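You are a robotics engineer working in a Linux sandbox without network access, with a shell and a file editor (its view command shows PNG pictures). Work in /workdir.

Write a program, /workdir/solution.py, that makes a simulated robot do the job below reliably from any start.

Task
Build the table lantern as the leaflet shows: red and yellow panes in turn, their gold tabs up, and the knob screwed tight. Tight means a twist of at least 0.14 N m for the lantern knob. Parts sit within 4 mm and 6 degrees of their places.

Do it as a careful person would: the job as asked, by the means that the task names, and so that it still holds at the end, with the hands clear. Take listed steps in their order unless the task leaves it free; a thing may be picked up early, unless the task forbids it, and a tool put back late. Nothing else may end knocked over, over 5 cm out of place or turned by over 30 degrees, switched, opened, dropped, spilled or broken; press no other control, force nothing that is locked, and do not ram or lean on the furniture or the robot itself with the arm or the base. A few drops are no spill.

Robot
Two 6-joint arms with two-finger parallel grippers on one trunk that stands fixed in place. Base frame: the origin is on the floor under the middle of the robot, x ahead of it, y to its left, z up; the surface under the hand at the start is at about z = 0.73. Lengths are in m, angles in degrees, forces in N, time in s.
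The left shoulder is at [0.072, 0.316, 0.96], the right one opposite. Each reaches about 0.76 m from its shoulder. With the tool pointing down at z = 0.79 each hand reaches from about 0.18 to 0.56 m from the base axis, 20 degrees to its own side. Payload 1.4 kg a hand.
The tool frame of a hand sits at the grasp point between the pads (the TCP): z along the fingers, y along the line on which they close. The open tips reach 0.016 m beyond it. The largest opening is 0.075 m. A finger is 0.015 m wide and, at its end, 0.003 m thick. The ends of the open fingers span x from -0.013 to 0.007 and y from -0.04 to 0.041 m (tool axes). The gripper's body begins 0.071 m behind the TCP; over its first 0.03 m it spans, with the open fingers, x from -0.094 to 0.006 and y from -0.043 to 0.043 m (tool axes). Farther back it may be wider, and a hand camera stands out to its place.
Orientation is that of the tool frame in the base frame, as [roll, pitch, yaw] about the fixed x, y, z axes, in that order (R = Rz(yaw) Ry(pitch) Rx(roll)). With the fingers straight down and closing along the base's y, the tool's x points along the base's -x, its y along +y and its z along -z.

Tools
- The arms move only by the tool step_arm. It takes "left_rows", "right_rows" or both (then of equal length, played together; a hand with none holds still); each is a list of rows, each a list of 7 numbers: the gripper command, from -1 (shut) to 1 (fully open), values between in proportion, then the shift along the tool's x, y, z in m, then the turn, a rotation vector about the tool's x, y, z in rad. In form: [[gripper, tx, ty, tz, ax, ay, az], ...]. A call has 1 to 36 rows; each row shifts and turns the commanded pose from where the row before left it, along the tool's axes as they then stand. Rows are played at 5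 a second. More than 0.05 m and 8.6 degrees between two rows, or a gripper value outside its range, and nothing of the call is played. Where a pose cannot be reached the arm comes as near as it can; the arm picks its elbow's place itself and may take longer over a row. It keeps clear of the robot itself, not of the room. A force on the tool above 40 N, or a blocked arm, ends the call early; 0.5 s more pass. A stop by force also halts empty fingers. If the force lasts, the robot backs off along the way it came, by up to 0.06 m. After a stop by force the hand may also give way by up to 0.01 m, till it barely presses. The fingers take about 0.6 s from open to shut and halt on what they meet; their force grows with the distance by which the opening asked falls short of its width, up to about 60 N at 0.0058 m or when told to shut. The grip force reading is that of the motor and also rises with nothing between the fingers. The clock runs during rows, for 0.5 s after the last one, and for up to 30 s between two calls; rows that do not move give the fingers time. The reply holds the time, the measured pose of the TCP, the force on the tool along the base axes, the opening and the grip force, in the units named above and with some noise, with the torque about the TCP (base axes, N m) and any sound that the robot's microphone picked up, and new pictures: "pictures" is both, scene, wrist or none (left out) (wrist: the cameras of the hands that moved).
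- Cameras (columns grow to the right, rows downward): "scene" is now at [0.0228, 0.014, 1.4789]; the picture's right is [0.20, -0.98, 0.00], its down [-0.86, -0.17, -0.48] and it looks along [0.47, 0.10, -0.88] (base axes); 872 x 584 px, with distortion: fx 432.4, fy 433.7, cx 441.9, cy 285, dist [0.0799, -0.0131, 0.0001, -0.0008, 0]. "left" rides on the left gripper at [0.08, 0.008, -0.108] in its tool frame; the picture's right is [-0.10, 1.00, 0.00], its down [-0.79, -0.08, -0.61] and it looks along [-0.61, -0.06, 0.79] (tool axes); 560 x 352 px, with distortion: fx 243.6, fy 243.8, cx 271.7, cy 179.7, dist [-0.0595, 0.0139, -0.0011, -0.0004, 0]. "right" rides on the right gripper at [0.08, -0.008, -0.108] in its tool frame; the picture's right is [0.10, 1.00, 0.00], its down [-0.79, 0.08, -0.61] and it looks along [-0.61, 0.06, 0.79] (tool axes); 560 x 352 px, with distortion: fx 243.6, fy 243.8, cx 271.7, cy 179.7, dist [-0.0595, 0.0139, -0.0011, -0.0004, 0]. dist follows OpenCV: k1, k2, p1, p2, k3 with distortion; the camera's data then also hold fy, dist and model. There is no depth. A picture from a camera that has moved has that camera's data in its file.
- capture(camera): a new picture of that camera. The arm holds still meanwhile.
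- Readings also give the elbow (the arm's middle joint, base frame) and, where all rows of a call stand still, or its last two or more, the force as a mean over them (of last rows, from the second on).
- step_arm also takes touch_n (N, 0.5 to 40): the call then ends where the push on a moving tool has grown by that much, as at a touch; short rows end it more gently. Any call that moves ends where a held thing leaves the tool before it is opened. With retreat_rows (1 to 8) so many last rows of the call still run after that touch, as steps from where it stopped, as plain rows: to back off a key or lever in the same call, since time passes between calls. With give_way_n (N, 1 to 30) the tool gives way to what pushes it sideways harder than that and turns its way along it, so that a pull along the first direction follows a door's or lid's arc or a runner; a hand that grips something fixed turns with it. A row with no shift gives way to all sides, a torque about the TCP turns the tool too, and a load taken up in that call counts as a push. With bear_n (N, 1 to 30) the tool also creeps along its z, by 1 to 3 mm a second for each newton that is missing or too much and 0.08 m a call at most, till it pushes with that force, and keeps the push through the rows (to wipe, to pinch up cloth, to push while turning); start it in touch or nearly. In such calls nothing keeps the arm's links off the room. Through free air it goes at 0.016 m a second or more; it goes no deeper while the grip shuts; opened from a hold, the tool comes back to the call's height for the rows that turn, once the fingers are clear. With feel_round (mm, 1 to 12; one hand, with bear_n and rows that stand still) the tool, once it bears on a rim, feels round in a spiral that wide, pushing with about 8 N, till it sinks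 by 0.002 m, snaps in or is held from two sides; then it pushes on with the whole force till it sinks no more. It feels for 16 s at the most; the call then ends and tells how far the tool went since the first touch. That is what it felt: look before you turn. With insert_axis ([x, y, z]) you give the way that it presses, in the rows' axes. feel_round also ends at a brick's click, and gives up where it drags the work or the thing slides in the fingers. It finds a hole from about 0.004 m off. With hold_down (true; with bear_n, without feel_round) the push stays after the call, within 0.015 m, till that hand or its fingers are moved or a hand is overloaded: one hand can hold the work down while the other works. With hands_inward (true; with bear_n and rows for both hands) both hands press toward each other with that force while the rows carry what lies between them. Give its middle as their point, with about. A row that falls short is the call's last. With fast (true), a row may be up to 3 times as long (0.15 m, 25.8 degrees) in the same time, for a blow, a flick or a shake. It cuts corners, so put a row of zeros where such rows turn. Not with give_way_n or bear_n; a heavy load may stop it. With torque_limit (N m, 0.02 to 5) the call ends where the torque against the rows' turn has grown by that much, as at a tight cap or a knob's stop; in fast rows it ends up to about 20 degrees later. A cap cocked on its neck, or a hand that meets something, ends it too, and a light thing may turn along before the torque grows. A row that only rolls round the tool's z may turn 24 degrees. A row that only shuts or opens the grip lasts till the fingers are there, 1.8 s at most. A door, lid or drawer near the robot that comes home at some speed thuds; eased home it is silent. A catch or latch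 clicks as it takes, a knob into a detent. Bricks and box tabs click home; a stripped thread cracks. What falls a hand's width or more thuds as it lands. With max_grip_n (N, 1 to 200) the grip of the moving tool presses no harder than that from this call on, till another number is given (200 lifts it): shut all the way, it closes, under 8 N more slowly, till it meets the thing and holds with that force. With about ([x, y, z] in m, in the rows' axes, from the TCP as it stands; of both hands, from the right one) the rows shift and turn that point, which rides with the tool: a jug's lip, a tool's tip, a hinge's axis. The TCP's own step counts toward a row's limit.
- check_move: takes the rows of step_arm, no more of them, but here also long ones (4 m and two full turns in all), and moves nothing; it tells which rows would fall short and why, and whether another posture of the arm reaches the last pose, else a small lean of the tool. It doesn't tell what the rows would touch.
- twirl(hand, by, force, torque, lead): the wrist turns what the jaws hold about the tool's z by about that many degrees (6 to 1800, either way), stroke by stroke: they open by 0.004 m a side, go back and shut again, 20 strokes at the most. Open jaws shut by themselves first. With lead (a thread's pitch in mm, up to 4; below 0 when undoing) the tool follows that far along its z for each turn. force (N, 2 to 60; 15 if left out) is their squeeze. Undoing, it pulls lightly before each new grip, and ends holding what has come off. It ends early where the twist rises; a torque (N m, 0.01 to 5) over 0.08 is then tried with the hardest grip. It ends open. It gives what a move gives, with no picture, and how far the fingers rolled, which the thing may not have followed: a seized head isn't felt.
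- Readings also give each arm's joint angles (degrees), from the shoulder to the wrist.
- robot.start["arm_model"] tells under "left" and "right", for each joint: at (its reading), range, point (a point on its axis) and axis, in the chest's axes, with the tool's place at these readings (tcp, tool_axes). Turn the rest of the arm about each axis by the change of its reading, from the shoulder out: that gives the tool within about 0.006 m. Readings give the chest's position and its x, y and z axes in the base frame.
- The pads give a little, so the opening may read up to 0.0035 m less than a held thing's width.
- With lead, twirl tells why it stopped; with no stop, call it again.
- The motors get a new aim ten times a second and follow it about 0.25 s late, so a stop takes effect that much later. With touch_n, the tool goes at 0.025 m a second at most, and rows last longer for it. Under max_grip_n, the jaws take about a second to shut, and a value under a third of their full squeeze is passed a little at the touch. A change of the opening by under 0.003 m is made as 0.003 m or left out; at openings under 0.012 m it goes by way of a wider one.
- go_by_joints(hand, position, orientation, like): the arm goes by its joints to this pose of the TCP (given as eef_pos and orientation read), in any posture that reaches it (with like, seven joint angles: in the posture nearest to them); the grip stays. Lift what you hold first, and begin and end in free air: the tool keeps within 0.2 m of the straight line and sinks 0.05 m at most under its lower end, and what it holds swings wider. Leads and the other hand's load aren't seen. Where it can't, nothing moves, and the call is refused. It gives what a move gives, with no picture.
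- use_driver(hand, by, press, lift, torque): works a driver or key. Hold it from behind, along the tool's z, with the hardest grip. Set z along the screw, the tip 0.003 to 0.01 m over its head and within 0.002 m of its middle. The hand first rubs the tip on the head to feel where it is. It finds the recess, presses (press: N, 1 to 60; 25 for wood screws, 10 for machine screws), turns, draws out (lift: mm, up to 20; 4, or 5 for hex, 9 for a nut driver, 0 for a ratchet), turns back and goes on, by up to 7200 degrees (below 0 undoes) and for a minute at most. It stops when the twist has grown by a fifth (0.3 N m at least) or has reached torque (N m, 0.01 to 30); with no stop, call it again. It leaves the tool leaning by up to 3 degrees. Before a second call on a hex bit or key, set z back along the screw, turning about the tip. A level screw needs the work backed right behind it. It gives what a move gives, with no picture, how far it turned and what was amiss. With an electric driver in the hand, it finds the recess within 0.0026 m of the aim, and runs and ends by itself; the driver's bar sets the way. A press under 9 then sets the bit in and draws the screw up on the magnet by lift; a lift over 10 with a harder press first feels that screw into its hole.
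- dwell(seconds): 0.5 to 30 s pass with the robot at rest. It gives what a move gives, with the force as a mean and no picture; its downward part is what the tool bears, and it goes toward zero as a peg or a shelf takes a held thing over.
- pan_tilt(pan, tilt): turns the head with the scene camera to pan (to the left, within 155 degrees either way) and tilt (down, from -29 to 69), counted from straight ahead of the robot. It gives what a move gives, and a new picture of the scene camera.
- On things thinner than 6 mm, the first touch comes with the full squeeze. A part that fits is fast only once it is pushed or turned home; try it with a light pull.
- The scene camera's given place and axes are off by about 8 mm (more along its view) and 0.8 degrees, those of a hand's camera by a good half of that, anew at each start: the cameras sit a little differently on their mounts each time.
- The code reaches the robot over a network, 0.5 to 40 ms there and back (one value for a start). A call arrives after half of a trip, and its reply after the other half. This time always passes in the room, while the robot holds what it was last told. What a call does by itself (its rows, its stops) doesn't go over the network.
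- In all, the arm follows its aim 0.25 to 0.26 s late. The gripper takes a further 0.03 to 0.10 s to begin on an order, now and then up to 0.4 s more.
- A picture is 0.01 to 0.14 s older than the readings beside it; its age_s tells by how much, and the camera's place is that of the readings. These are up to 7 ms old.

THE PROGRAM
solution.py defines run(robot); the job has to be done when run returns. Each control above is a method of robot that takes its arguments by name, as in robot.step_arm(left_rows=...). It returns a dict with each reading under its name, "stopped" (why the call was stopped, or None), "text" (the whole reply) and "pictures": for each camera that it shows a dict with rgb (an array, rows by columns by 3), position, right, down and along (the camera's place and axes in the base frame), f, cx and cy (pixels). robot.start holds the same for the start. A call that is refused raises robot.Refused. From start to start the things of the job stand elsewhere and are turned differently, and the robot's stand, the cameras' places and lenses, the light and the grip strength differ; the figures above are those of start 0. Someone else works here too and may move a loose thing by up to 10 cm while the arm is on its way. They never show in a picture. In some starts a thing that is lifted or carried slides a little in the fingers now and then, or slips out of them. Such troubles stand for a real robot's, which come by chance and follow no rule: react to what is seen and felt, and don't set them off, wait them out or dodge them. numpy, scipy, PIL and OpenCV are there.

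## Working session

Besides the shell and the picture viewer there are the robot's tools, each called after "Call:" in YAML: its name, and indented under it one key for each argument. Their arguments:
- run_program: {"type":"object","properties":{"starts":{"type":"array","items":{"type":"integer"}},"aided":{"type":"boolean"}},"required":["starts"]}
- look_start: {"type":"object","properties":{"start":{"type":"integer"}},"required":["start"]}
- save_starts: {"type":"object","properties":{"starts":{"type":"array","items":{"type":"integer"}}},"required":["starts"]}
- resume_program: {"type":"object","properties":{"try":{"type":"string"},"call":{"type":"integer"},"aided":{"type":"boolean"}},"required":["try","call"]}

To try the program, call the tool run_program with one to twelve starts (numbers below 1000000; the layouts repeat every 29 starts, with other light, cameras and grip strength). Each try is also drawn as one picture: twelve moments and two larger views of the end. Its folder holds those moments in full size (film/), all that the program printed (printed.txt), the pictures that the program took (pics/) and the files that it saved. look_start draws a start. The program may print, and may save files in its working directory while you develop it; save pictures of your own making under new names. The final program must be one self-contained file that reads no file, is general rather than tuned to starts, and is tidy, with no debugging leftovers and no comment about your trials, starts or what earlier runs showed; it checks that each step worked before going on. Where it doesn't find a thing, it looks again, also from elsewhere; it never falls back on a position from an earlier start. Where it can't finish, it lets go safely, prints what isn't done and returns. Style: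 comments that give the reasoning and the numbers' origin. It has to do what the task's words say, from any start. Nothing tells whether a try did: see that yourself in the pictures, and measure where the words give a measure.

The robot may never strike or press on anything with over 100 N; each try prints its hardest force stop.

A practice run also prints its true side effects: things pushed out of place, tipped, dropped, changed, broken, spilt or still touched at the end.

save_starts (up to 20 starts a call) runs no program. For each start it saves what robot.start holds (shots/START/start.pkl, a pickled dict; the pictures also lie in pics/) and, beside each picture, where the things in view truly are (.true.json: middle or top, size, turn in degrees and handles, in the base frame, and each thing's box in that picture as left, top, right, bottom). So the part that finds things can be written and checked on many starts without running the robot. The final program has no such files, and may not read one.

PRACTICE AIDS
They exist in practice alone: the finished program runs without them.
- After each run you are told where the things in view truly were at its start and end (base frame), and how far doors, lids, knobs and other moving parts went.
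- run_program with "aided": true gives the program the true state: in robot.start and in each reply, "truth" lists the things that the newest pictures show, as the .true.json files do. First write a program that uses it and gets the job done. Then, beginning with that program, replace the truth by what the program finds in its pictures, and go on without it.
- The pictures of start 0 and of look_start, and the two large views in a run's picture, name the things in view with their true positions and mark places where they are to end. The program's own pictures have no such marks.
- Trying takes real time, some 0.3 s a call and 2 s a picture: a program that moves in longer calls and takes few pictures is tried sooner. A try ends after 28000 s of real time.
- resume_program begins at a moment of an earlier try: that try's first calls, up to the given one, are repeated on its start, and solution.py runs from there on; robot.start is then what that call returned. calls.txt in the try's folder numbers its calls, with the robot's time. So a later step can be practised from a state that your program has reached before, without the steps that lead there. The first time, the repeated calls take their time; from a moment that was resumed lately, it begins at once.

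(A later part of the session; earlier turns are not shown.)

Call:
run_program:
  starts: [169,170,171,172,173,174,175,176,177,178,179,180]

```text
start 169: the program ran to its end; ended at 1531 s after 861 calls; force stops 0; side effects: none; picture: runs/045_start169/film.png
truly, at the start (base frame, m): lantern foot middle [0.53, 0.141, 0.75], turned 178.0 degrees; battery candle middle [0.536, -0.009, 0.777], turned 121.0 degrees; lantern post middle [0.318, 0.356, 0.82], turned -177.0 degrees; lantern post middle [0.373, 0.359, 0.82], turned -177.0 degrees; lantern post middle [0.428, 0.362, 0.82], turned -177.0 degrees; lantern post middle [0.321, 0.302, 0.82], turned -177.0 degrees; lantern post middle [0.376, 0.305, 0.82], turned -177.0 degrees; lantern post middle [0.431, 0.308, 0.82], turned -177.0 degrees; fish pane middle [0.365, 0.456, 0.82], turned -79.0 degrees; blossom pane middle [0.411, 0.465, 0.82], turned -79.0 degrees; fish pane middle [0.51, 0.484, 0.82], turned -79.0 degrees; blossom pane middle [0.463, 0.475, 0.82], turned -79.0 degrees; fish pane middle [0.559, 0.493, 0.82], turned -79.0 degrees; blossom pane middle [0.608, 0.502, 0.82], turned -79.0 degrees; crown frame middle [0.366, -0.144, 0.736], turned -88.0 degrees; lantern roof middle [0.558, -0.244, 0.779], turned -98.0 degrees
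truly, at the end (base frame, m): lantern foot middle [0.467, 0.153, 0.75], turned 166.0 degrees; battery candle middle [0.468, 0.152, 0.803], turned -95.0 degrees; lantern post middle [0.49, 0.071, 0.827], turned 88.0 degrees; lantern post middle [0.408, 0.092, 0.827], turned 133.0 degrees; lantern post middle [0.385, 0.173, 0.827], turned 133.0 degrees; lantern post middle [0.526, 0.213, 0.827], turned 166.0 degrees; lantern post middle [0.444, 0.234, 0.827], turned 165.0 degrees; fish pane middle [0.448, 0.082, 0.832], turned 165.0 degrees; blossom pane middle [0.486, 0.224, 0.832], turned 165.0 degrees; fish pane middle [0.414, 0.203, 0.832], turned -135.0 degrees; blossom pane middle [0.396, 0.133, 0.832], turned -75.0 degrees; fish pane middle [0.538, 0.171, 0.832], turned -75.0 degrees; blossom pane middle [0.519, 0.1, 0.832], turned -135.0 degrees; crown frame middle [0.467, 0.153, 0.891], turned -75.0 degrees; lantern roof middle [0.467, 0.153, 0.938], turned -76.0 degrees; lantern knob middle [0.467, 0.153, 0.993], turned -129.0 degrees
Trouble: the candle slipped out of the fingers
Trouble: the knob is not where it was
Trouble: stopped in row 15 (right hand): the arm was blocked; the commanded pose is now the measured one
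The lantern is built and its knob is tight.

start 170: the program ran to its end; ended at 1427 s after 747 calls; force stops 0; side effects: none; picture: runs/045_start170/film.png
truly, at the start (base frame, m): lantern foot middle [0.411, 0.068, 0.75], turned 175.0 degrees; lantern post middle [0.331, 0.315, 0.82], turned 166.0 degrees; lantern post middle [0.384, 0.301, 0.82], turned 166.0 degrees; lantern post middle [0.438, 0.288, 0.82], turned 166.0 degrees; lantern post middle [0.318, 0.262, 0.82], turned 166.0 degrees; lantern post middle [0.371, 0.249, 0.82], turned 166.0 degrees; lantern post middle [0.424, 0.236, 0.82], turned 166.0 degrees; fish pane middle [0.244, 0.402, 0.82], turned -82.0 degrees; blossom pane middle [0.291, 0.408, 0.82], turned -82.0 degrees; fish pane middle [0.39, 0.423, 0.82], turned -82.0 degrees; blossom pane middle [0.343, 0.416, 0.82], turned -82.0 degrees; fish pane middle [0.439, 0.43, 0.82], turned -82.0 degrees; blossom pane middle [0.489, 0.437, 0.82], turned -82.0 degrees; crown frame middle [0.392, -0.188, 0.736], turned -75.0 degrees; lantern roof middle [0.376, -0.449, 0.779], turned 4.0 degrees; lantern knob middle [0.222, -0.331, 0.744], turned 36.0 degrees
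truly, at the end (base frame, m): lantern foot middle [0.411, 0.068, 0.75], turned 175.0 degrees; lantern post middle [0.362, -0.001, 0.827], turned 115.0 degrees; lantern post middle [0.327, 0.076, 0.827], turned 115.0 degrees; lantern post middle [0.496, 0.06, 0.827], turned 87.0 degrees; lantern post middle [0.46, 0.137, 0.827], turned 164.0 degrees; lantern post middle [0.375, 0.145, 0.827], turned 146.0 degrees; fish pane middle [0.479, 0.097, 0.832], turned 114.0 degrees; blossom pane middle [0.419, 0.141, 0.832], turned 174.0 degrees; blossom pane middle [0.344, 0.036, 0.832], turned 114.0 degrees; fish pane middle [0.351, 0.11, 0.832], turned -126.0 degrees; blossom pane middle [0.471, 0.025, 0.832], turned -126.0 degrees; crown frame middle [0.411, 0.068, 0.891], turned -65.0 degrees; lantern roof middle [0.411, 0.068, 0.938], turned 53.0 degrees; lantern knob middle [0.411, 0.068, 0.993], turned -147.0 degrees; pane rack middle [0.366, 0.419, 0.75], turned -82.0 degrees; post holder middle [0.377, 0.275, 0.746], turned -104.0 degrees
The lantern is built and its knob is tight.

start 171: the program ran to its end; ended at 1489 s after 796 calls; force stops 0; side effects: none; picture: runs/045_start171/film.png
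truly, at the start (base frame, m): lantern foot middle [0.521, 0.037, 0.75], turned -79.0 degrees; battery candle middle [0.525, -0.191, 0.777], turned 4.0 degrees; lantern post middle [0.35, 0.296, 0.82], turned 177.0 degrees; lantern post middle [0.405, 0.293, 0.82], turned 177.0 degrees; lantern post middle [0.46, 0.29, 0.82], turned 177.0 degrees; lantern post middle [0.347, 0.242, 0.82], turned 177.0 degrees; lantern post middle [0.402, 0.239, 0.82], turned 177.0 degrees; lantern post middle [0.457, 0.236, 0.82], turned 177.0 degrees; fish pane middle [0.371, 0.395, 0.82], turned -79.0 degrees; blossom pane middle [0.417, 0.404, 0.82], turned -79.0 degrees; fish pane middle [0.515, 0.423, 0.82], turned -79.0 degrees; blossom pane middle [0.469, 0.414, 0.82], turned -79.0 degrees; fish pane middle [0.564, 0.433, 0.82], turned -79.0 degrees; blossom pane middle [0.613, 0.442, 0.82], turned -79.0 degrees; crown frame middle [0.362, -0.224, 0.736], turned 96.0 degrees; lantern roof middle [0.616, -0.388, 0.779], turned -56.0 degrees
truly, at the end (base frame, m): lantern foot middle [0.439, 0.081, 0.75], turned -91.0 degrees; battery candle middle [0.439, 0.08, 0.803], turned 33.0 degrees; lantern post middle [0.437, -0.004, 0.827], turned 131.0 degrees; lantern post middle [0.365, 0.04, 0.827], turned 132.0 degrees; lantern post middle [0.514, 0.122, 0.827], turned 150.0 degrees; lantern post middle [0.441, 0.166, 0.827], turned 164.0 degrees; lantern post middle [0.366, 0.126, 0.827], turned 147.0 degrees; fish pane middle [0.478, 0.143, 0.832], turned 148.0 degrees; blossom pane middle [0.401, 0.018, 0.832], turned 148.0 degrees; fish pane middle [0.365, 0.082, 0.832], turned -92.0 degrees; blossom pane middle [0.404, 0.146, 0.832], turned -152.0 degrees; fish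 pane middle [0.474, 0.016, 0.832], turned -152.0 degrees; blossom pane middle [0.513, 0.078, 0.832], turned -92.0 degrees; crown frame middle [0.439, 0.081, 0.891], turned 148.0 degrees; lantern roof middle [0.439, 0.081, 0.938], turned -33.0 degrees; lantern knob middle [0.439, 0.081, 0.993], turned -138.0 degrees
The lantern is built and its knob is tight.

start 172: the program ran to its end; ended at 1351 s after 754 calls; force stops 0; side effects: none; picture: runs/045_start172/film.png
truly, at the start (base frame, m): lantern foot middle [0.398, 0.137, 0.75], turned -92.0 degrees; battery candle middle [0.544, 0.077, 0.777], turned 3.0 degrees; lantern post middle [0.305, 0.367, 0.82], turned -163.0 degrees; lantern post middle [0.358, 0.383, 0.82], turned -163.0 degrees; lantern post middle [0.41, 0.4, 0.82], turned -163.0 degrees; lantern post middle [0.321, 0.315, 0.82], turned -163.0 degrees; lantern post middle [0.374, 0.332, 0.82], turned -163.0 degrees; lantern post middle [0.426, 0.348, 0.82], turned -163.0 degrees; fish pane middle [0.336, 0.507, 0.82], turned -94.0 degrees; blossom pane middle [0.383, 0.504, 0.82], turned -94.0 degrees; fish pane middle [0.483, 0.497, 0.82], turned -94.0 degrees; blossom pane middle [0.436, 0.5, 0.82], turned -94.0 degrees; fish pane middle [0.533, 0.494, 0.82], turned -94.0 degrees; blossom pane middle [0.583, 0.491, 0.82], turned -94.0 degrees; crown frame middle [0.34, -0.144, 0.736], turned -71.0 degrees; lantern roof middle [0.583, -0.158, 0.779], turned -6.0 degrees
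truly, at the end (base frame, m): lantern foot middle [0.398, 0.137, 0.75], turned -92.0 degrees; lantern post middle [0.395, 0.052, 0.827], turned 148.0 degrees; lantern post middle [0.323, 0.097, 0.827], turned 133.0 degrees; lantern post middle [0.474, 0.177, 0.827], turned 118.0 degrees; lantern post middle [0.401, 0.222, 0.827], turned 178.0 degrees; lantern post middle [0.326, 0.182, 0.827], turned 117.0 degrees; fish pane middle [0.437, 0.199, 0.832], turned 147.0 degrees; fish pane middle [0.325, 0.141, 0.832], turned -93.0 degrees; blossom pane middle [0.359, 0.075, 0.832], turned 147.0 degrees; fish pane middle [0.433, 0.072, 0.832], turned -153.0 degrees; blossom pane middle [0.364, 0.202, 0.832], turned -153.0 degrees; crown frame middle [0.398, 0.137, 0.891], turned -33.0 degrees; lantern roof middle [0.398, 0.137, 0.938], turned 26.0 degrees; lantern knob middle [0.398, 0.137, 0.993], turned -65.0 degrees; post holder middle [0.365, 0.357, 0.746], turned -72.0 degrees; pane rack middle [0.46, 0.499, 0.75], turned -94.0 degrees
The lantern is built and its knob is tight.

start 173: the program ran to its end; ended at 1505 s after 805 calls; force stops 0; side effects: none; picture: runs/045_start173/film.png
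truly, at the start (base frame, m): lantern foot middle [0.349, 0.088, 0.75], turned 99.0 degrees; battery candle middle [0.504, -0.05, 0.777], turned -86.0 degrees; lantern post middle [0.287, 0.343, 0.82], turned 176.0 degrees; lantern post middle [0.342, 0.34, 0.82], turned 176.0 degrees; lantern post middle [0.397, 0.336, 0.82], turned 176.0 degrees; lantern post middle [0.283, 0.29, 0.82], turned 176.0 degrees; lantern post middle [0.338, 0.286, 0.82], turned 176.0 degrees; lantern post middle [0.393, 0.282, 0.82], turned 176.0 degrees; fish pane middle [0.36, 0.44, 0.82], turned -83.0 degrees; blossom pane middle [0.406, 0.446, 0.82], turned -83.0 degrees; fish pane middle [0.506, 0.458, 0.82], turned -83.0 degrees; blossom pane middle [0.459, 0.452, 0.82], turned -83.0 degrees; fish pane middle [0.555, 0.464, 0.82], turned -83.0 degrees; blossom pane middle [0.605, 0.471, 0.82], turned -83.0 degrees; crown frame middle [0.31, -0.165, 0.736], turned -78.0 degrees; lantern roof middle [0.497, -0.294, 0.779], turned -95.0 degrees
truly, at the end (base frame, m): lantern foot middle [0.349, 0.088, 0.75], turned 99.0 degrees; battery candle middle [0.35, 0.087, 0.803], turned -62.0 degrees; lantern post middle [0.363, 0.003, 0.827], turned 51.0 degrees; lantern post middle [0.283, 0.034, 0.827], turned 83.0 degrees; lantern post middle [0.27, 0.118, 0.827], turned 85.0 degrees; lantern post middle [0.415, 0.141, 0.827], turned 115.0 degrees; lantern post middle [0.336, 0.172, 0.827], turned 155.0 degrees; fish pane middle [0.322, 0.019, 0.832], turned 158.0 degrees; blossom pane middle [0.277, 0.076, 0.832], turned 98.0 degrees; fish pane middle [0.303, 0.145, 0.832], turned -142.0 degrees; blossom pane middle [0.377, 0.156, 0.832], turned 158.0 degrees; crown frame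 middle [0.349, 0.088, 0.891], turned -141.0 degrees; lantern roof middle [0.349, 0.088, 0.938], turned -23.0 degrees; lantern knob middle [0.349, 0.088, 0.993], turned -127.0 degrees; post holder middle [0.34, 0.313, 0.746], turned -94.0 degrees; pane rack middle [0.482, 0.455, 0.75], turned -83.0 degrees
Trouble: the pane does not sit right
Trouble: no hand can handle the pane where it is
Trouble: no hand can handle the pane where it is
The lantern is built and its knob is tight.

start 174: the program ran to its end; ended at 1406 s after 755 calls; force stops 0; side effects: none; picture: runs/045_start174/film.png
truly, at the start (base frame, m): lantern foot middle [0.391, 0.089, 0.75], turned -84.0 degrees; lantern post middle [0.378, 0.34, 0.82], turned -180.0 degrees; lantern post middle [0.433, 0.34, 0.82], turned -180.0 degrees; lantern post middle [0.488, 0.34, 0.82], turned -180.0 degrees; lantern post middle [0.379, 0.286, 0.82], turned -180.0 degrees; lantern post middle [0.434, 0.286, 0.82], turned -180.0 degrees; lantern post middle [0.489, 0.287, 0.82], turned -180.0 degrees; fish pane middle [0.365, 0.531, 0.82], turned -116.0 degrees; blossom pane middle [0.407, 0.511, 0.82], turned -116.0 degrees; fish pane middle [0.497, 0.467, 0.82], turned -116.0 degrees; blossom pane middle [0.455, 0.488, 0.82], turned -116.0 degrees; fish pane middle [0.542, 0.445, 0.82], turned -116.0 degrees; blossom pane middle [0.587, 0.424, 0.82], turned -116.0 degrees; crown frame middle [0.366, -0.203, 0.736], turned -74.0 degrees; lantern roof middle [0.659, -0.37, 0.779], turned 109.0 degrees; lantern knob middle [0.393, -0.409, 0.744], turned 116.0 degrees
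truly, at the end (base frame, m): lantern foot middle [0.391, 0.089, 0.75], turned -84.0 degrees; battery candle middle [0.391, 0.09, 0.803], turned -76.0 degrees; lantern post middle [0.399, 0.004, 0.827], turned 123.0 degrees; lantern post middle [0.322, 0.039, 0.827], turned 140.0 degrees; lantern post middle [0.313, 0.124, 0.827], turned 139.0 degrees; lantern post middle [0.46, 0.138, 0.827], turned 156.0 degrees; lantern post middle [0.383, 0.174, 0.827], turned 154.0 degrees; fish pane middle [0.421, 0.156, 0.832], turned 155.0 degrees; blossom pane middle [0.36, 0.022, 0.832], turned 155.0 degrees; blossom pane middle [0.348, 0.148, 0.832], turned -145.0 degrees; fish pane middle [0.318, 0.081, 0.832], turned -85.0 degrees; blossom pane middle [0.464, 0.096, 0.832], turned -85.0 degrees; crown frame middle [0.391, 0.089, 0.891], turned 35.0 degrees; lantern roof middle [0.391, 0.089, 0.938], turned 154.0 degrees; lantern knob middle [0.391, 0.089, 0.993], turned -131.0 degrees; post holder middle [0.433, 0.313, 0.746], turned -90.0 degrees
Trouble: the crown is not where it was
The lantern is built and its knob is tight.

start 175: the program ran to its end; ended at 1387 s after 755 calls; force stops 0; side effects: none; picture: runs/045_start175/film.png
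truly, at the start (base frame, m): lantern foot middle [0.413, 0.037, 0.75], turned -176.0 degrees; battery candle middle [0.532, -0.124, 0.777], turned -70.0 degrees; lantern post middle [0.364, 0.253, 0.82], turned 176.0 degrees; lantern post middle [0.419, 0.249, 0.82], turned 176.0 degrees; lantern post middle [0.474, 0.245, 0.82], turned 176.0 degrees; lantern post middle [0.36, 0.199, 0.82], turned 176.0 degrees; lantern post middle [0.415, 0.195, 0.82], turned 176.0 degrees; lantern post middle [0.47, 0.191, 0.82], turned 176.0 degrees; fish pane middle [0.391, 0.371, 0.82], turned -87.0 degrees; blossom pane middle [0.438, 0.373, 0.82], turned -87.0 degrees; fish pane middle [0.538, 0.377, 0.82], turned -87.0 degrees; blossom pane middle [0.491, 0.375, 0.82], turned -87.0 degrees; fish pane middle [0.588, 0.379, 0.82], turned -87.0 degrees; blossom pane middle [0.638, 0.382, 0.82], turned -87.0 degrees; crown frame middle [0.297, -0.201, 0.736], turned -80.0 degrees; lantern roof middle [0.525, -0.309, 0.779], turned -82.0 degrees
truly, at the end (base frame, m): lantern foot middle [0.413, 0.037, 0.75], turned -176.0 degrees; lantern post middle [0.461, -0.034, 0.827], turned 136.0 degrees; lantern post middle [0.376, -0.04, 0.827], turned 123.0 degrees; lantern post middle [0.328, 0.03, 0.827], turned 123.0 degrees; lantern post middle [0.498, 0.043, 0.827], turned 169.0 degrees; lantern post middle [0.45, 0.113, 0.827], turned 170.0 degrees; lantern post middle [0.365, 0.107, 0.827], turned 154.0 degrees; fish pane middle [0.352, -0.004, 0.832], turned 124.0 degrees; blossom pane middle [0.474, 0.078, 0.832], turned 124.0 degrees; fish pane middle [0.409, 0.11, 0.832], turned -176.0 degrees; blossom pane middle [0.347, 0.069, 0.832], turned -117.0 degrees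; crown frame middle [0.413, 0.037, 0.891], turned -116.0 degrees; lantern roof middle [0.413, 0.037, 0.938], turned -58.0 degrees; lantern knob middle [0.413, 0.037, 0.993], turned -132.0 degrees; post holder middle [0.416, 0.223, 0.746], turned -94.0 degrees; pane rack middle [0.515, 0.376, 0.75], turned -87.0 degrees
The lantern is built and its knob is tight.

start 176: the program ran to its end; ended at 1427 s after 772 calls; force stops 0; side effects: none; picture: runs/045_start176/film.png
truly, at the start (base frame, m): lantern foot middle [0.443, 0.037, 0.75], turned 86.0 degrees; battery candle middle [0.602, -0.032, 0.777], turned 11.0 degrees; lantern post middle [0.416, 0.273, 0.82], turned 176.0 degrees; lantern post middle [0.471, 0.269, 0.82], turned 176.0 degrees; lantern post middle [0.526, 0.266, 0.82], turned 176.0 degrees; lantern post middle [0.412, 0.219, 0.82], turned 176.0 degrees; lantern post middle [0.467, 0.216, 0.82], turned 176.0 degrees; lantern post middle [0.522, 0.212, 0.82], turned 176.0 degrees; fish pane middle [0.438, 0.407, 0.82], turned -101.0 degrees; blossom pane middle [0.484, 0.398, 0.82], turned -101.0 degrees; fish pane middle [0.582, 0.378, 0.82], turned -101.0 degrees; blossom pane middle [0.536, 0.388, 0.82], turned -101.0 degrees; fish pane middle [0.631, 0.369, 0.82], turned -101.0 degrees; blossom pane middle [0.68, 0.359, 0.82], turned -101.0 degrees; crown frame middle [0.36, -0.215, 0.736], turned -78.0 degrees; lantern roof middle [0.528, -0.325, 0.779], turned -111.0 degrees
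truly, at the end (base frame, m): lantern foot middle [0.424, 0.069, 0.75], turned 110.0 degrees; lantern post middle [0.508, 0.053, 0.827], turned 153.0 degrees; lantern post middle [0.479, 0.134, 0.827], turned 155.0 degrees; lantern post middle [0.395, 0.148, 0.827], turned 154.0 degrees; lantern post middle [0.369, 0.003, 0.827], turned 139.0 degrees; lantern post middle [0.34, 0.083, 0.827], turned 138.0 degrees; fish pane middle [0.437, 0.141, 0.832], turned 169.0 degrees; blossom pane middle [0.41, -0.004, 0.832], turned 169.0 degrees; fish pane middle [0.479, 0.02, 0.832], turned -131.0 degrees; fish pane middle [0.355, 0.043, 0.832], turned -71.0 degrees; blossom pane middle [0.367, 0.115, 0.832], turned -131.0 degrees; crown frame middle [0.424, 0.068, 0.891], turned -11.0 degrees; lantern roof middle [0.424, 0.068, 0.938], turned -72.0 degrees; lantern knob middle [0.424, 0.068, 0.993], turned -78.0 degrees
The lantern is built and its knob is tight.

start 177: the program ran to its end; ended at 1493 s after 757 calls; force stops 0; side effects: none; picture: runs/045_start177/film.png
truly, at the start (base frame, m): lantern foot middle [0.357, 0.025, 0.75], turned -89.0 degrees; battery candle middle [0.522, -0.155, 0.777], turned 117.0 degrees; lantern post middle [0.308, 0.234, 0.82], turned -180.0 degrees; lantern post middle [0.363, 0.234, 0.82], turned -180.0 degrees; lantern post middle [0.418, 0.234, 0.82], turned -180.0 degrees; lantern post middle [0.308, 0.18, 0.82], turned -180.0 degrees; lantern post middle [0.363, 0.18, 0.82], turned -180.0 degrees; lantern post middle [0.418, 0.18, 0.82], turned -180.0 degrees; fish pane middle [0.337, 0.453, 0.82], turned -111.0 degrees; blossom pane middle [0.381, 0.436, 0.82], turned -111.0 degrees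; fish pane middle [0.475, 0.4, 0.82], turned -111.0 degrees; blossom pane middle [0.43, 0.417, 0.82], turned -111.0 degrees; fish pane middle [0.521, 0.382, 0.82], turned -111.0 degrees; blossom pane middle [0.568, 0.364, 0.82], turned -111.0 degrees; crown frame middle [0.306, -0.209, 0.736], turned -84.0 degrees; lantern roof middle [0.453, -0.398, 0.779], turned -68.0 degrees
truly, at the end (base frame, m): lantern foot middle [0.357, 0.025, 0.75], turned -89.0 degrees; battery candle middle [0.356, 0.026, 0.803], turned 148.0 degrees; lantern post middle [0.43, 0.068, 0.827], turned 152.0 degrees; lantern post middle [0.356, 0.11, 0.827], turned 166.0 degrees; lantern post middle [0.357, -0.06, 0.827], turned 90.0 degrees; lantern post middle [0.283, -0.018, 0.827], turned 135.0 degrees; lantern post middle [0.282, 0.067, 0.827], turned 151.0 degrees; fish pane middle [0.393, -0.039, 0.832], turned -150.0 degrees; blossom pane middle [0.32, -0.039, 0.832], turned 150.0 degrees; fish pane middle [0.393, 0.089, 0.832], turned 150.0 degrees; blossom pane middle [0.319, 0.089, 0.832], turned -150.0 degrees; fish pane middle [0.283, 0.024, 0.832], turned 90.0 degrees; blossom pane middle [0.43, 0.025, 0.832], turned -90.0 degrees; crown frame middle [0.357, 0.025, 0.891], turned -150.0 degrees; lantern roof middle [0.357, 0.025, 0.938], turned -31.0 degrees; lantern knob middle [0.357, 0.025, 0.993], turned 165.0 degrees
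The lantern is built and its knob is tight.

start 178: the program ran to its end; ended at 1449 s after 767 calls; force stops 0; side effects: none; picture: runs/045_start178/film.png
truly, at the start (base frame, m): lantern foot middle [0.422, -0.053, 0.75], turned -103.0 degrees; battery candle middle [0.608, -0.144, 0.777], turned -145.0 degrees; lantern post middle [0.441, 0.175, 0.82], turned -180.0 degrees; lantern post middle [0.496, 0.175, 0.82], turned -180.0 degrees; lantern post middle [0.551, 0.175, 0.82], turned -180.0 degrees; lantern post middle [0.441, 0.121, 0.82], turned -180.0 degrees; lantern post middle [0.496, 0.121, 0.82], turned -180.0 degrees; lantern post middle [0.551, 0.121, 0.82], turned -180.0 degrees; fish pane middle [0.275, 0.291, 0.82], turned -75.0 degrees; blossom pane middle [0.321, 0.303, 0.82], turned -75.0 degrees; fish pane middle [0.418, 0.328, 0.82], turned -75.0 degrees; blossom pane middle [0.372, 0.317, 0.82], turned -75.0 degrees; fish pane middle [0.466, 0.341, 0.82], turned -75.0 degrees; blossom pane middle [0.514, 0.353, 0.82], turned -75.0 degrees; crown frame middle [0.359, -0.342, 0.736], turned -79.0 degrees; lantern roof middle [0.595, -0.422, 0.779], turned -63.0 degrees
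truly, at the end (base frame, m): lantern foot middle [0.382, -0.013, 0.75], turned -80.0 degrees; battery candle middle [0.382, -0.013, 0.803], turned -119.0 degrees; lantern post middle [0.462, -0.042, 0.827], turned 164.0 degrees; lantern post middle [0.447, 0.042, 0.827], turned 158.0 degrees; lantern post middle [0.368, 0.07, 0.827], turned 153.0 degrees; lantern post middle [0.317, -0.068, 0.827], turned 159.0 degrees; lantern post middle [0.302, 0.016, 0.827], turned 143.0 degrees; fish pane middle [0.357, -0.082, 0.832], turned -21.0 degrees; blossom pane middle [0.409, 0.056, 0.832], turned -20.0 degrees; fish pane middle [0.455, -0.001, 0.832], turned -81.0 degrees; blossom pane middle [0.31, -0.026, 0.832], turned -81.0 degrees; fish pane middle [0.336, 0.044, 0.832], turned -141.0 degrees; crown frame middle [0.382, -0.013, 0.891], turned -80.0 degrees; lantern roof middle [0.382, -0.013, 0.938], turned -22.0 degrees; lantern knob middle [0.382, -0.013, 0.993], turned 157.0 degrees; pane rack middle [0.395, 0.322, 0.75], turned -75.0 degrees
The lantern is built and its knob is tight.

start 179: the program ran to its end; ended at 1392 s after 755 calls; force stops 0; side effects: none; picture: runs/045_start179/film.png
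truly, at the start (base frame, m): lantern foot middle [0.375, 0.04, 0.75], turned -82.0 degrees; battery candle middle [0.536, -0.015, 0.777], turned -67.0 degrees; lantern post middle [0.266, 0.262, 0.82], turned 177.0 degrees; lantern post middle [0.321, 0.259, 0.82], turned 177.0 degrees; lantern post middle [0.375, 0.255, 0.82], turned 177.0 degrees; lantern post middle [0.262, 0.208, 0.82], turned 177.0 degrees; lantern post middle [0.317, 0.205, 0.82], turned 177.0 degrees; lantern post middle [0.372, 0.201, 0.82], turned 177.0 degrees; fish pane middle [0.259, 0.415, 0.82], turned -103.0 degrees; blossom pane middle [0.305, 0.405, 0.82], turned -103.0 degrees; fish pane middle [0.402, 0.382, 0.82], turned -103.0 degrees; blossom pane middle [0.356, 0.393, 0.82], turned -103.0 degrees; fish pane middle [0.451, 0.37, 0.82], turned -103.0 degrees; blossom pane middle [0.499, 0.359, 0.82], turned -103.0 degrees; crown frame middle [0.313, -0.282, 0.736], turned 111.0 degrees; lantern roof middle [0.573, -0.397, 0.779], turned 78.0 degrees
truly, at the end (base frame, m): lantern foot middle [0.375, 0.04, 0.75], turned -82.0 degrees; battery candle middle [0.376, 0.041, 0.803], turned -44.0 degrees; lantern post middle [0.442, 0.092, 0.827], turned -156.0 degrees; lantern post middle [0.364, 0.124, 0.827], turned 167.0 degrees; lantern post middle [0.387, -0.045, 0.827], turned 80.0 degrees; lantern post middle [0.308, -0.012, 0.827], turned -173.0 degrees; lantern post middle [0.296, 0.072, 0.827], turned 143.0 degrees; blossom pane middle [0.448, 0.049, 0.832], turned -83.0 degrees; fish pane middle [0.404, 0.108, 0.832], turned 157.0 degrees; blossom pane middle [0.346, -0.028, 0.832], turned 157.0 degrees; fish pane middle [0.302, 0.03, 0.832], turned 97.0 degrees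; blossom pane middle [0.33, 0.098, 0.832], turned -143.0 degrees; crown frame middle [0.375, 0.04, 0.891], turned 37.0 degrees; lantern roof middle [0.375, 0.04, 0.938], turned 156.0 degrees; lantern knob middle [0.375, 0.04, 0.993], turned -3.0 degrees; pane rack middle [0.379, 0.387, 0.75], turned -103.0 degrees
Trouble: the knob is not where it was
The lantern is built and its knob is tight.

start 180: the program ran to its end; ended at 1584 s after 769 calls; force stops 0; side effects: none; picture: runs/045_start180/film.png
truly, at the start (base frame, m): lantern foot middle [0.354, 0.145, 0.75], turned -93.0 degrees; battery candle middle [0.341, -0.259, 0.777], turned -143.0 degrees; lantern post middle [0.188, 0.377, 0.82], turned 172.0 degrees; lantern post middle [0.242, 0.37, 0.82], turned 172.0 degrees; lantern post middle [0.297, 0.362, 0.82], turned 172.0 degrees; lantern post middle [0.18, 0.324, 0.82], turned 172.0 degrees; lantern post middle [0.235, 0.316, 0.82], turned 172.0 degrees; lantern post middle [0.289, 0.308, 0.82], turned 172.0 degrees; fish pane middle [0.196, 0.467, 0.82], turned -71.0 degrees; blossom pane middle [0.24, 0.483, 0.82], turned -71.0 degrees; fish pane middle [0.335, 0.516, 0.82], turned -71.0 degrees; blossom pane middle [0.29, 0.5, 0.82], turned -71.0 degrees; fish pane middle [0.382, 0.532, 0.82], turned -71.0 degrees; blossom pane middle [0.429, 0.548, 0.82], turned -71.0 degrees; crown frame middle [0.26, -0.11, 0.736], turned -170.0 degrees; lantern roof middle [0.618, -0.225, 0.779], turned 127.0 degrees
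truly, at the end (base frame, m): lantern foot middle [0.354, 0.145, 0.75], turned -93.0 degrees; lantern post middle [0.43, 0.184, 0.827], turned -138.0 degrees; lantern post middle [0.359, 0.23, 0.827], turned 43.0 degrees; lantern post middle [0.283, 0.191, 0.827], turned 132.0 degrees; lantern post middle [0.351, 0.06, 0.827], turned 41.0 degrees; lantern post middle [0.279, 0.106, 0.827], turned 28.0 degrees; blossom pane middle [0.388, 0.08, 0.832], turned -154.0 degrees; fish pane middle [0.314, 0.084, 0.832], turned 146.0 degrees; blossom pane middle [0.396, 0.206, 0.832], turned 146.0 degrees; fish pane middle [0.321, 0.211, 0.832], turned -154.0 degrees; blossom pane middle [0.281, 0.148, 0.832], turned -93.0 degrees; crown frame middle [0.355, 0.145, 0.891], turned -93.0 degrees; lantern roof middle [0.355, 0.145, 0.938], turned 145.0 degrees; lantern knob middle [0.355, 0.145, 0.993], turned 140.0 degrees; post holder middle [0.238, 0.343, 0.746], turned -98.0 degrees; pane rack middle [0.312, 0.508, 0.75], turned -71.0 degrees
The lantern is built and its knob is tight.
```

```bash
cd /workdir; cmp solution.py runs/045_start169/solution.py && echo same-file; ls runs/045_start169; cat runs/045_start169/printed.txt; grep -n "go_by_joints" runs/045_start169/calls.txt; echo; grep -n "go_by_joints" runs/045_start173/calls.txt; ls runs/045_start169/pics | wc -l; ls runs/045_start169/pics | tail -8; ls runs/045_start169/film
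```

```text
same-file
calls.txt
film
film.png
pics
printed.txt
solution.py
Trouble: the candle slipped out of the fingers
Trouble: the knob is not where it was
Trouble: stopped in row 15 (right hand): the arm was blocked; the commanded pose is now the measured one
The lantern is built and its knob is tight.
1:1 1.6 s go_by_joints
3:3 9.2 s go_by_joints
53:53 177.8 s go_by_joints
57:57 189.6 s go_by_joints
638:638 1128.5 s go_by_joints
640:640 1135.1 s go_by_joints
642:642 1140.1 s go_by_joints
644:644 1143.2 s go_by_joints
858:858 1516.4 s go_by_joints
860:860 1524.5 s go_by_joints

1:1 1.6 s go_by_joints
3:3 9.3 s go_by_joints
442:442 828.3 s go_by_joints
444:444 837.3 s go_by_joints
448:448 851.5 s go_by_joints
449:449 852.4 s go_by_joints
452:452 861.0 s go_by_joints
453:453 861.8 s go_by_joints
802:802 1489.5 s go_by_joints
804:804 1497.4 s go_by_joints
628
852_left.json
852_left.png
868_left.json
868_left.png
884_left.json
884_left.png
887_right.json
887_right.png
00_0s.png
01_415s.png
02_606s.png
03_725s.png
04_850s.png
05_932s.png
06_1016s.png
07_1088s.png
08_1186s.png
09_1204s.png
10_1355s.png
11_1531s.png
```

View /workdir/runs/045_start169/film.png

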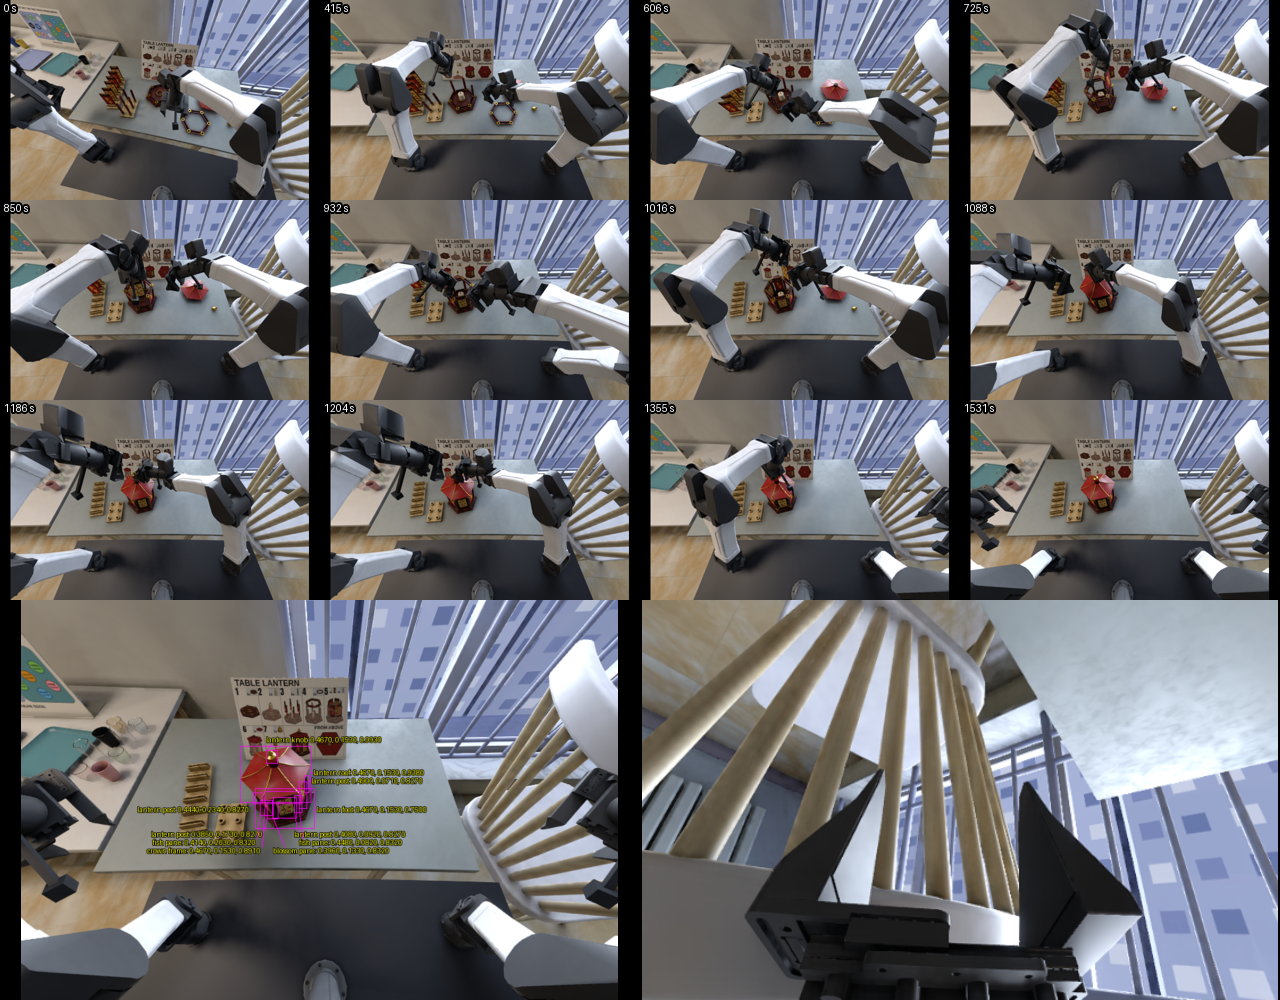

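View /workdir/runs/045_start173/film.png

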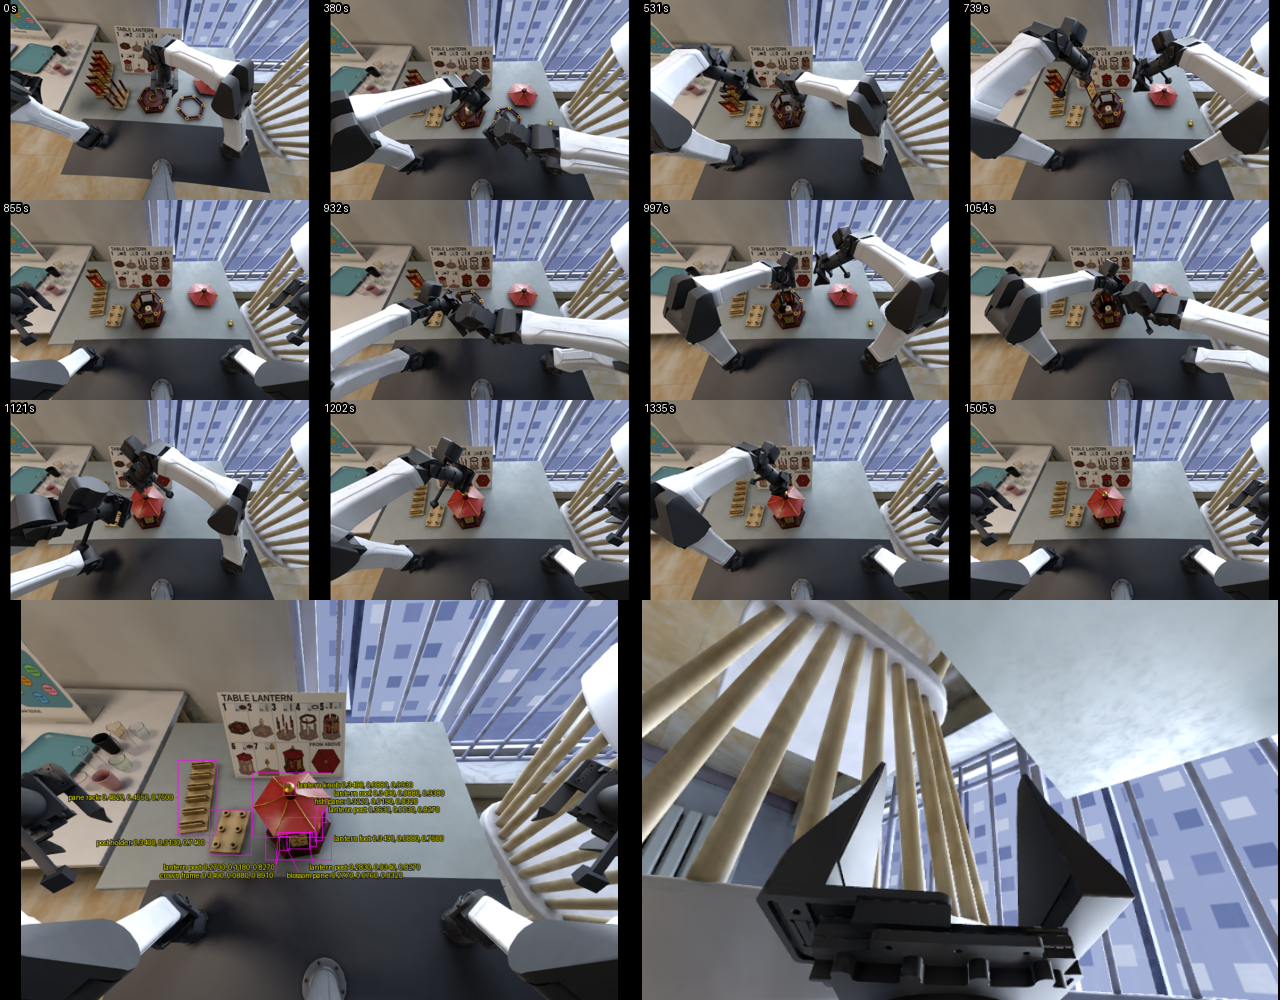

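```bash
cd /workdir; cp solution.py final_v12.py; sed -n 628,648p runs/045_start169/calls.txt | tr '\n' ';'; echo; sed -n 432,462p runs/045_start173/calls.txt | tr '\n' ';'
cat > solution.py <<'EOF'
def run(robot):
    print(robot.start['text'])
    for pan, tilt in ((-45, 50), (-75, 50)):
        print(robot.pan_tilt(pan=pan, tilt=tilt)['text'][:900])
    robot.capture(camera='right')
EOF
```

```text
628 1103.3 s capture;629 1103.3 s capture;630 1105.7 s capture;631 1114.8 s step_arm;632 1115.9 s step_arm;633 1116.0 s capture;634 1122.0 s step_arm;635 1123.6 s step_arm;636 1127.4 s step_arm;637 1127.4 s capture;638 1128.5 s go_by_joints;639 1134.4 s step_arm;640 1135.1 s go_by_joints;641 1139.4 s step_arm;642 1140.1 s go_by_joints;643 1142.5 s step_arm;644 1143.2 s go_by_joints;645 1143.4 s capture;646 1147.0 s capture;647 1152.6 s step_arm;648 1153.7 s step_arm;
432 819.6 s step_arm;433 819.6 s capture;434 819.6 s capture;435 819.6 s capture;436 822.5 s step_arm;437 823.5 s step_arm;438 825.5 s step_arm;439 825.6 s capture;440 825.6 s capture;441 825.6 s capture;442 828.3 s go_by_joints;443 836.6 s step_arm;444 837.3 s go_by_joints;445 842.8 s step_arm;446 842.9 s capture;447 845.1 s capture;448 851.5 s go_by_joints;449 852.4 s go_by_joints;450 852.6 s capture;451 854.8 s capture;452 861.0 s go_by_joints;453 861.8 s go_by_joints;454 862.0 s capture;455 864.3 s capture;456 875.8 s step_arm;457 881.2 s step_arm;458 881.2 s capture;459 883.3 s step_arm;460 883.3 s capture;461 886.0 s step_arm;462 886.9 s step_arm;
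```

Call:
resume_program:
  try: "045_start169"
  call: 641

```text
start 169: the program ran to its end; ended at 1142 s after 3 calls; force stops 0; side effects: none; picture: runs/046_start169/film.png
truly, at the start (base frame, m): lantern foot middle [0.53, 0.141, 0.75], turned 178.0 degrees; battery candle middle [0.536, -0.009, 0.777], turned 121.0 degrees; lantern post middle [0.318, 0.356, 0.82], turned -177.0 degrees; lantern post middle [0.373, 0.359, 0.82], turned -177.0 degrees; lantern post middle [0.428, 0.362, 0.82], turned -177.0 degrees; lantern post middle [0.321, 0.302, 0.82], turned -177.0 degrees; lantern post middle [0.376, 0.305, 0.82], turned -177.0 degrees; lantern post middle [0.431, 0.308, 0.82], turned -177.0 degrees; fish pane middle [0.365, 0.456, 0.82], turned -79.0 degrees; blossom pane middle [0.411, 0.465, 0.82], turned -79.0 degrees; fish pane middle [0.51, 0.484, 0.82], turned -79.0 degrees; blossom pane middle [0.463, 0.475, 0.82], turned -79.0 degrees; fish pane middle [0.559, 0.493, 0.82], turned -79.0 degrees; blossom pane middle [0.608, 0.502, 0.82], turned -79.0 degrees; crown frame middle [0.366, -0.144, 0.736], turned -88.0 degrees; lantern roof middle [0.558, -0.244, 0.779], turned -98.0 degrees
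truly, at the end (base frame, m): lantern foot middle [0.467, 0.153, 0.75], turned 166.0 degrees; battery candle middle [0.468, 0.152, 0.803], turned -95.0 degrees; lantern post middle [0.49, 0.071, 0.827], turned 92.0 degrees; lantern post middle [0.408, 0.092, 0.827], turned 136.0 degrees; lantern post middle [0.385, 0.173, 0.827], turned 135.0 degrees; lantern post middle [0.55, 0.132, 0.827], turned 121.0 degrees; lantern post middle [0.526, 0.214, 0.827], turned 166.0 degrees; lantern post middle [0.444, 0.234, 0.827], turned 165.0 degrees; fish pane middle [0.448, 0.082, 0.832], turned 166.0 degrees; fish pane middle [0.413, 0.202, 0.832], turned -134.0 degrees; fish pane middle [0.539, 0.172, 0.832], turned -74.0 degrees; blossom pane middle [0.521, 0.102, 0.832], turned -134.0 degrees; crown frame middle [0.467, 0.153, 0.891], turned -74.0 degrees; lantern roof middle [0.468, 0.153, 0.938], turned -74.0 degrees; lantern knob middle [0.461, -0.445, 0.744], turned 43.0 degrees; post holder middle [0.375, 0.332, 0.746], turned -87.0 degrees
0.2019, 0.4415, 1.0636]
left_orientation: [-179.8, 25.0, -135.0]
left_contact_force: [-0.1, -0.3, 0.2]
left_wrist_torque: [-0.02, 0.01, -0.04]
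left_finger_gap: 0.075
left_grasp_force: 0.0
left_joint angles: [-45.2, -25.2, 0.0, 105.3, 74.9, 89.7, -0.2]
left_elbow: [-0.0049, 0.2341, 1.1989]
right_eef_pos: [0.2997, -0.418, 0.9887]
right_orientation: [174.1, 1.8, 134.5]
right_contact_force: [0.1, -0.6, 0.7]
right_wrist_torque: [0.04, 0.07, -0.02]
right_finger_gap: 0.0496
right_grasp_force: 0.1
right_joint angles: [-31.8, 5.1, 0.0, 97.2, 74.5, 84.7, 13.8]
right_elbow: [0.0969, -0.3229, 1.223]
right joints allow a turn about the tool's z of: [110.0, -140.0]
the right forearm leant on something, up to 20 N
chest position: [0.0001, 0.0001, 0.9601]
chest axes: [[1.0, 0.0, 0.0], [0.0, 1.0, 0.0], [0.0, 0.0, 1.0]]
head pan, tilt: [0.0, 58.0]
stops so far: 1
stopped in row 15 (right hand): the arm was blocked; the commanded pose is now the measured one
time_s: 1140.9
left_eef_pos: [0.2019, 0.4415, 1.0636]
left_orientation: [-179.8, 25.0, -135.0]
left_contact_force: [-0.5, 0.0, 1.0]
left_wrist_torque: [0.0, -0.02, 0.03]
left_finger_gap: 0.075
left_grasp_force: 0.1
left_joint angles: [-45.2, -25.2, 0.0, 105.3, 74.9, 89.7, -0.2]
left_elbow: [-0.0049, 0.2341, 1.1989]
right_eef_pos: [0.2998, -0.4178, 0.9886]
right_orientation: [174.1, 1.8, 134.5]
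right_contact_force: [-0.8, 0.4, 1.3]
right_wrist_torque: [0.03, 0.03, -0.02]
right_finger_gap: 0.0496
right_grasp_force: 0.0
right_joint angles: [-31.7, 5.1, 0.0, 97.2, 74.5, 84.7, 13.8]
right_elbow: [0.0969, -0.3229, 1.223]
chest position: [0.0001, 0.0001, 0.9601]
chest axes: [[1.0, 0.0, 0.0], [0.0, 1.0, 0.0], [0.0, 0.0, 1.0]]
head pan, tilt: [-45.0, 49.9]
stops so far: 1
time_s: 1142.3
left_eef_pos: [0.2019, 0.4415, 1.0636]
left_orientation: [-179.8, 25.0, -135.0]
left_contact_force: [-0.4, 0.5, 1.1]
left_wrist_torque: [0.02, 0.03, 0.01]
left_finger_gap: 0.075
left_grasp_force: 0.0
left_joint angles: [-45.2, -25.2, 0.0, 105.3, 74.9, 89.7, -0.2]
left_elbow: [-0.0049, 0.2341, 1.1989]
right_eef_pos: [0.2997, -0.4178, 0.9886]
right_orientation: [174.1, 1.7, 134.5]
right_contact_force: [0.0, 0.8, 0.7]
right_wrist_torque: [0.06, 0.03, 0.01]
right_finger_gap: 0.0496
right_grasp_force: 0.1
right_joint angles: [-31.7, 5.1, 0.0, 97.2, 74.5, 84.7, 13.8]
right_elbow: [0.0969, -0.3229, 1.223]
chest position: [0.0001, 0.0001, 0.9601]
chest axes: [[1.0, 0.0, 0.0], [0.0, 1.0, 0.0], [0.0, 0.0, 1.0]]
head pan, tilt: [-75.0, 49.9]
stops so far: 1
```

```bash
cd /workdir; cp final_v12.py solution.py; wc -l solution.py; ls runs | tail -20; ls runs/046_start169 runs/046_start169/pics
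```

```text
2439 solution.py
044_start162
044_start163
044_start164
044_start165
044_start166
044_start167
044_start168
045_start169
045_start170
045_start171
045_start172
045_start173
045_start174
045_start175
045_start176
045_start177
045_start178
045_start179
045_start180
046_start169
runs/046_start169:
calls.txt
film
film.png
pics
printed.txt
solution.py

runs/046_start169/pics:
692_scene.json
692_scene.png
693_scene.json
693_scene.png
694_right.json
694_right.png
```

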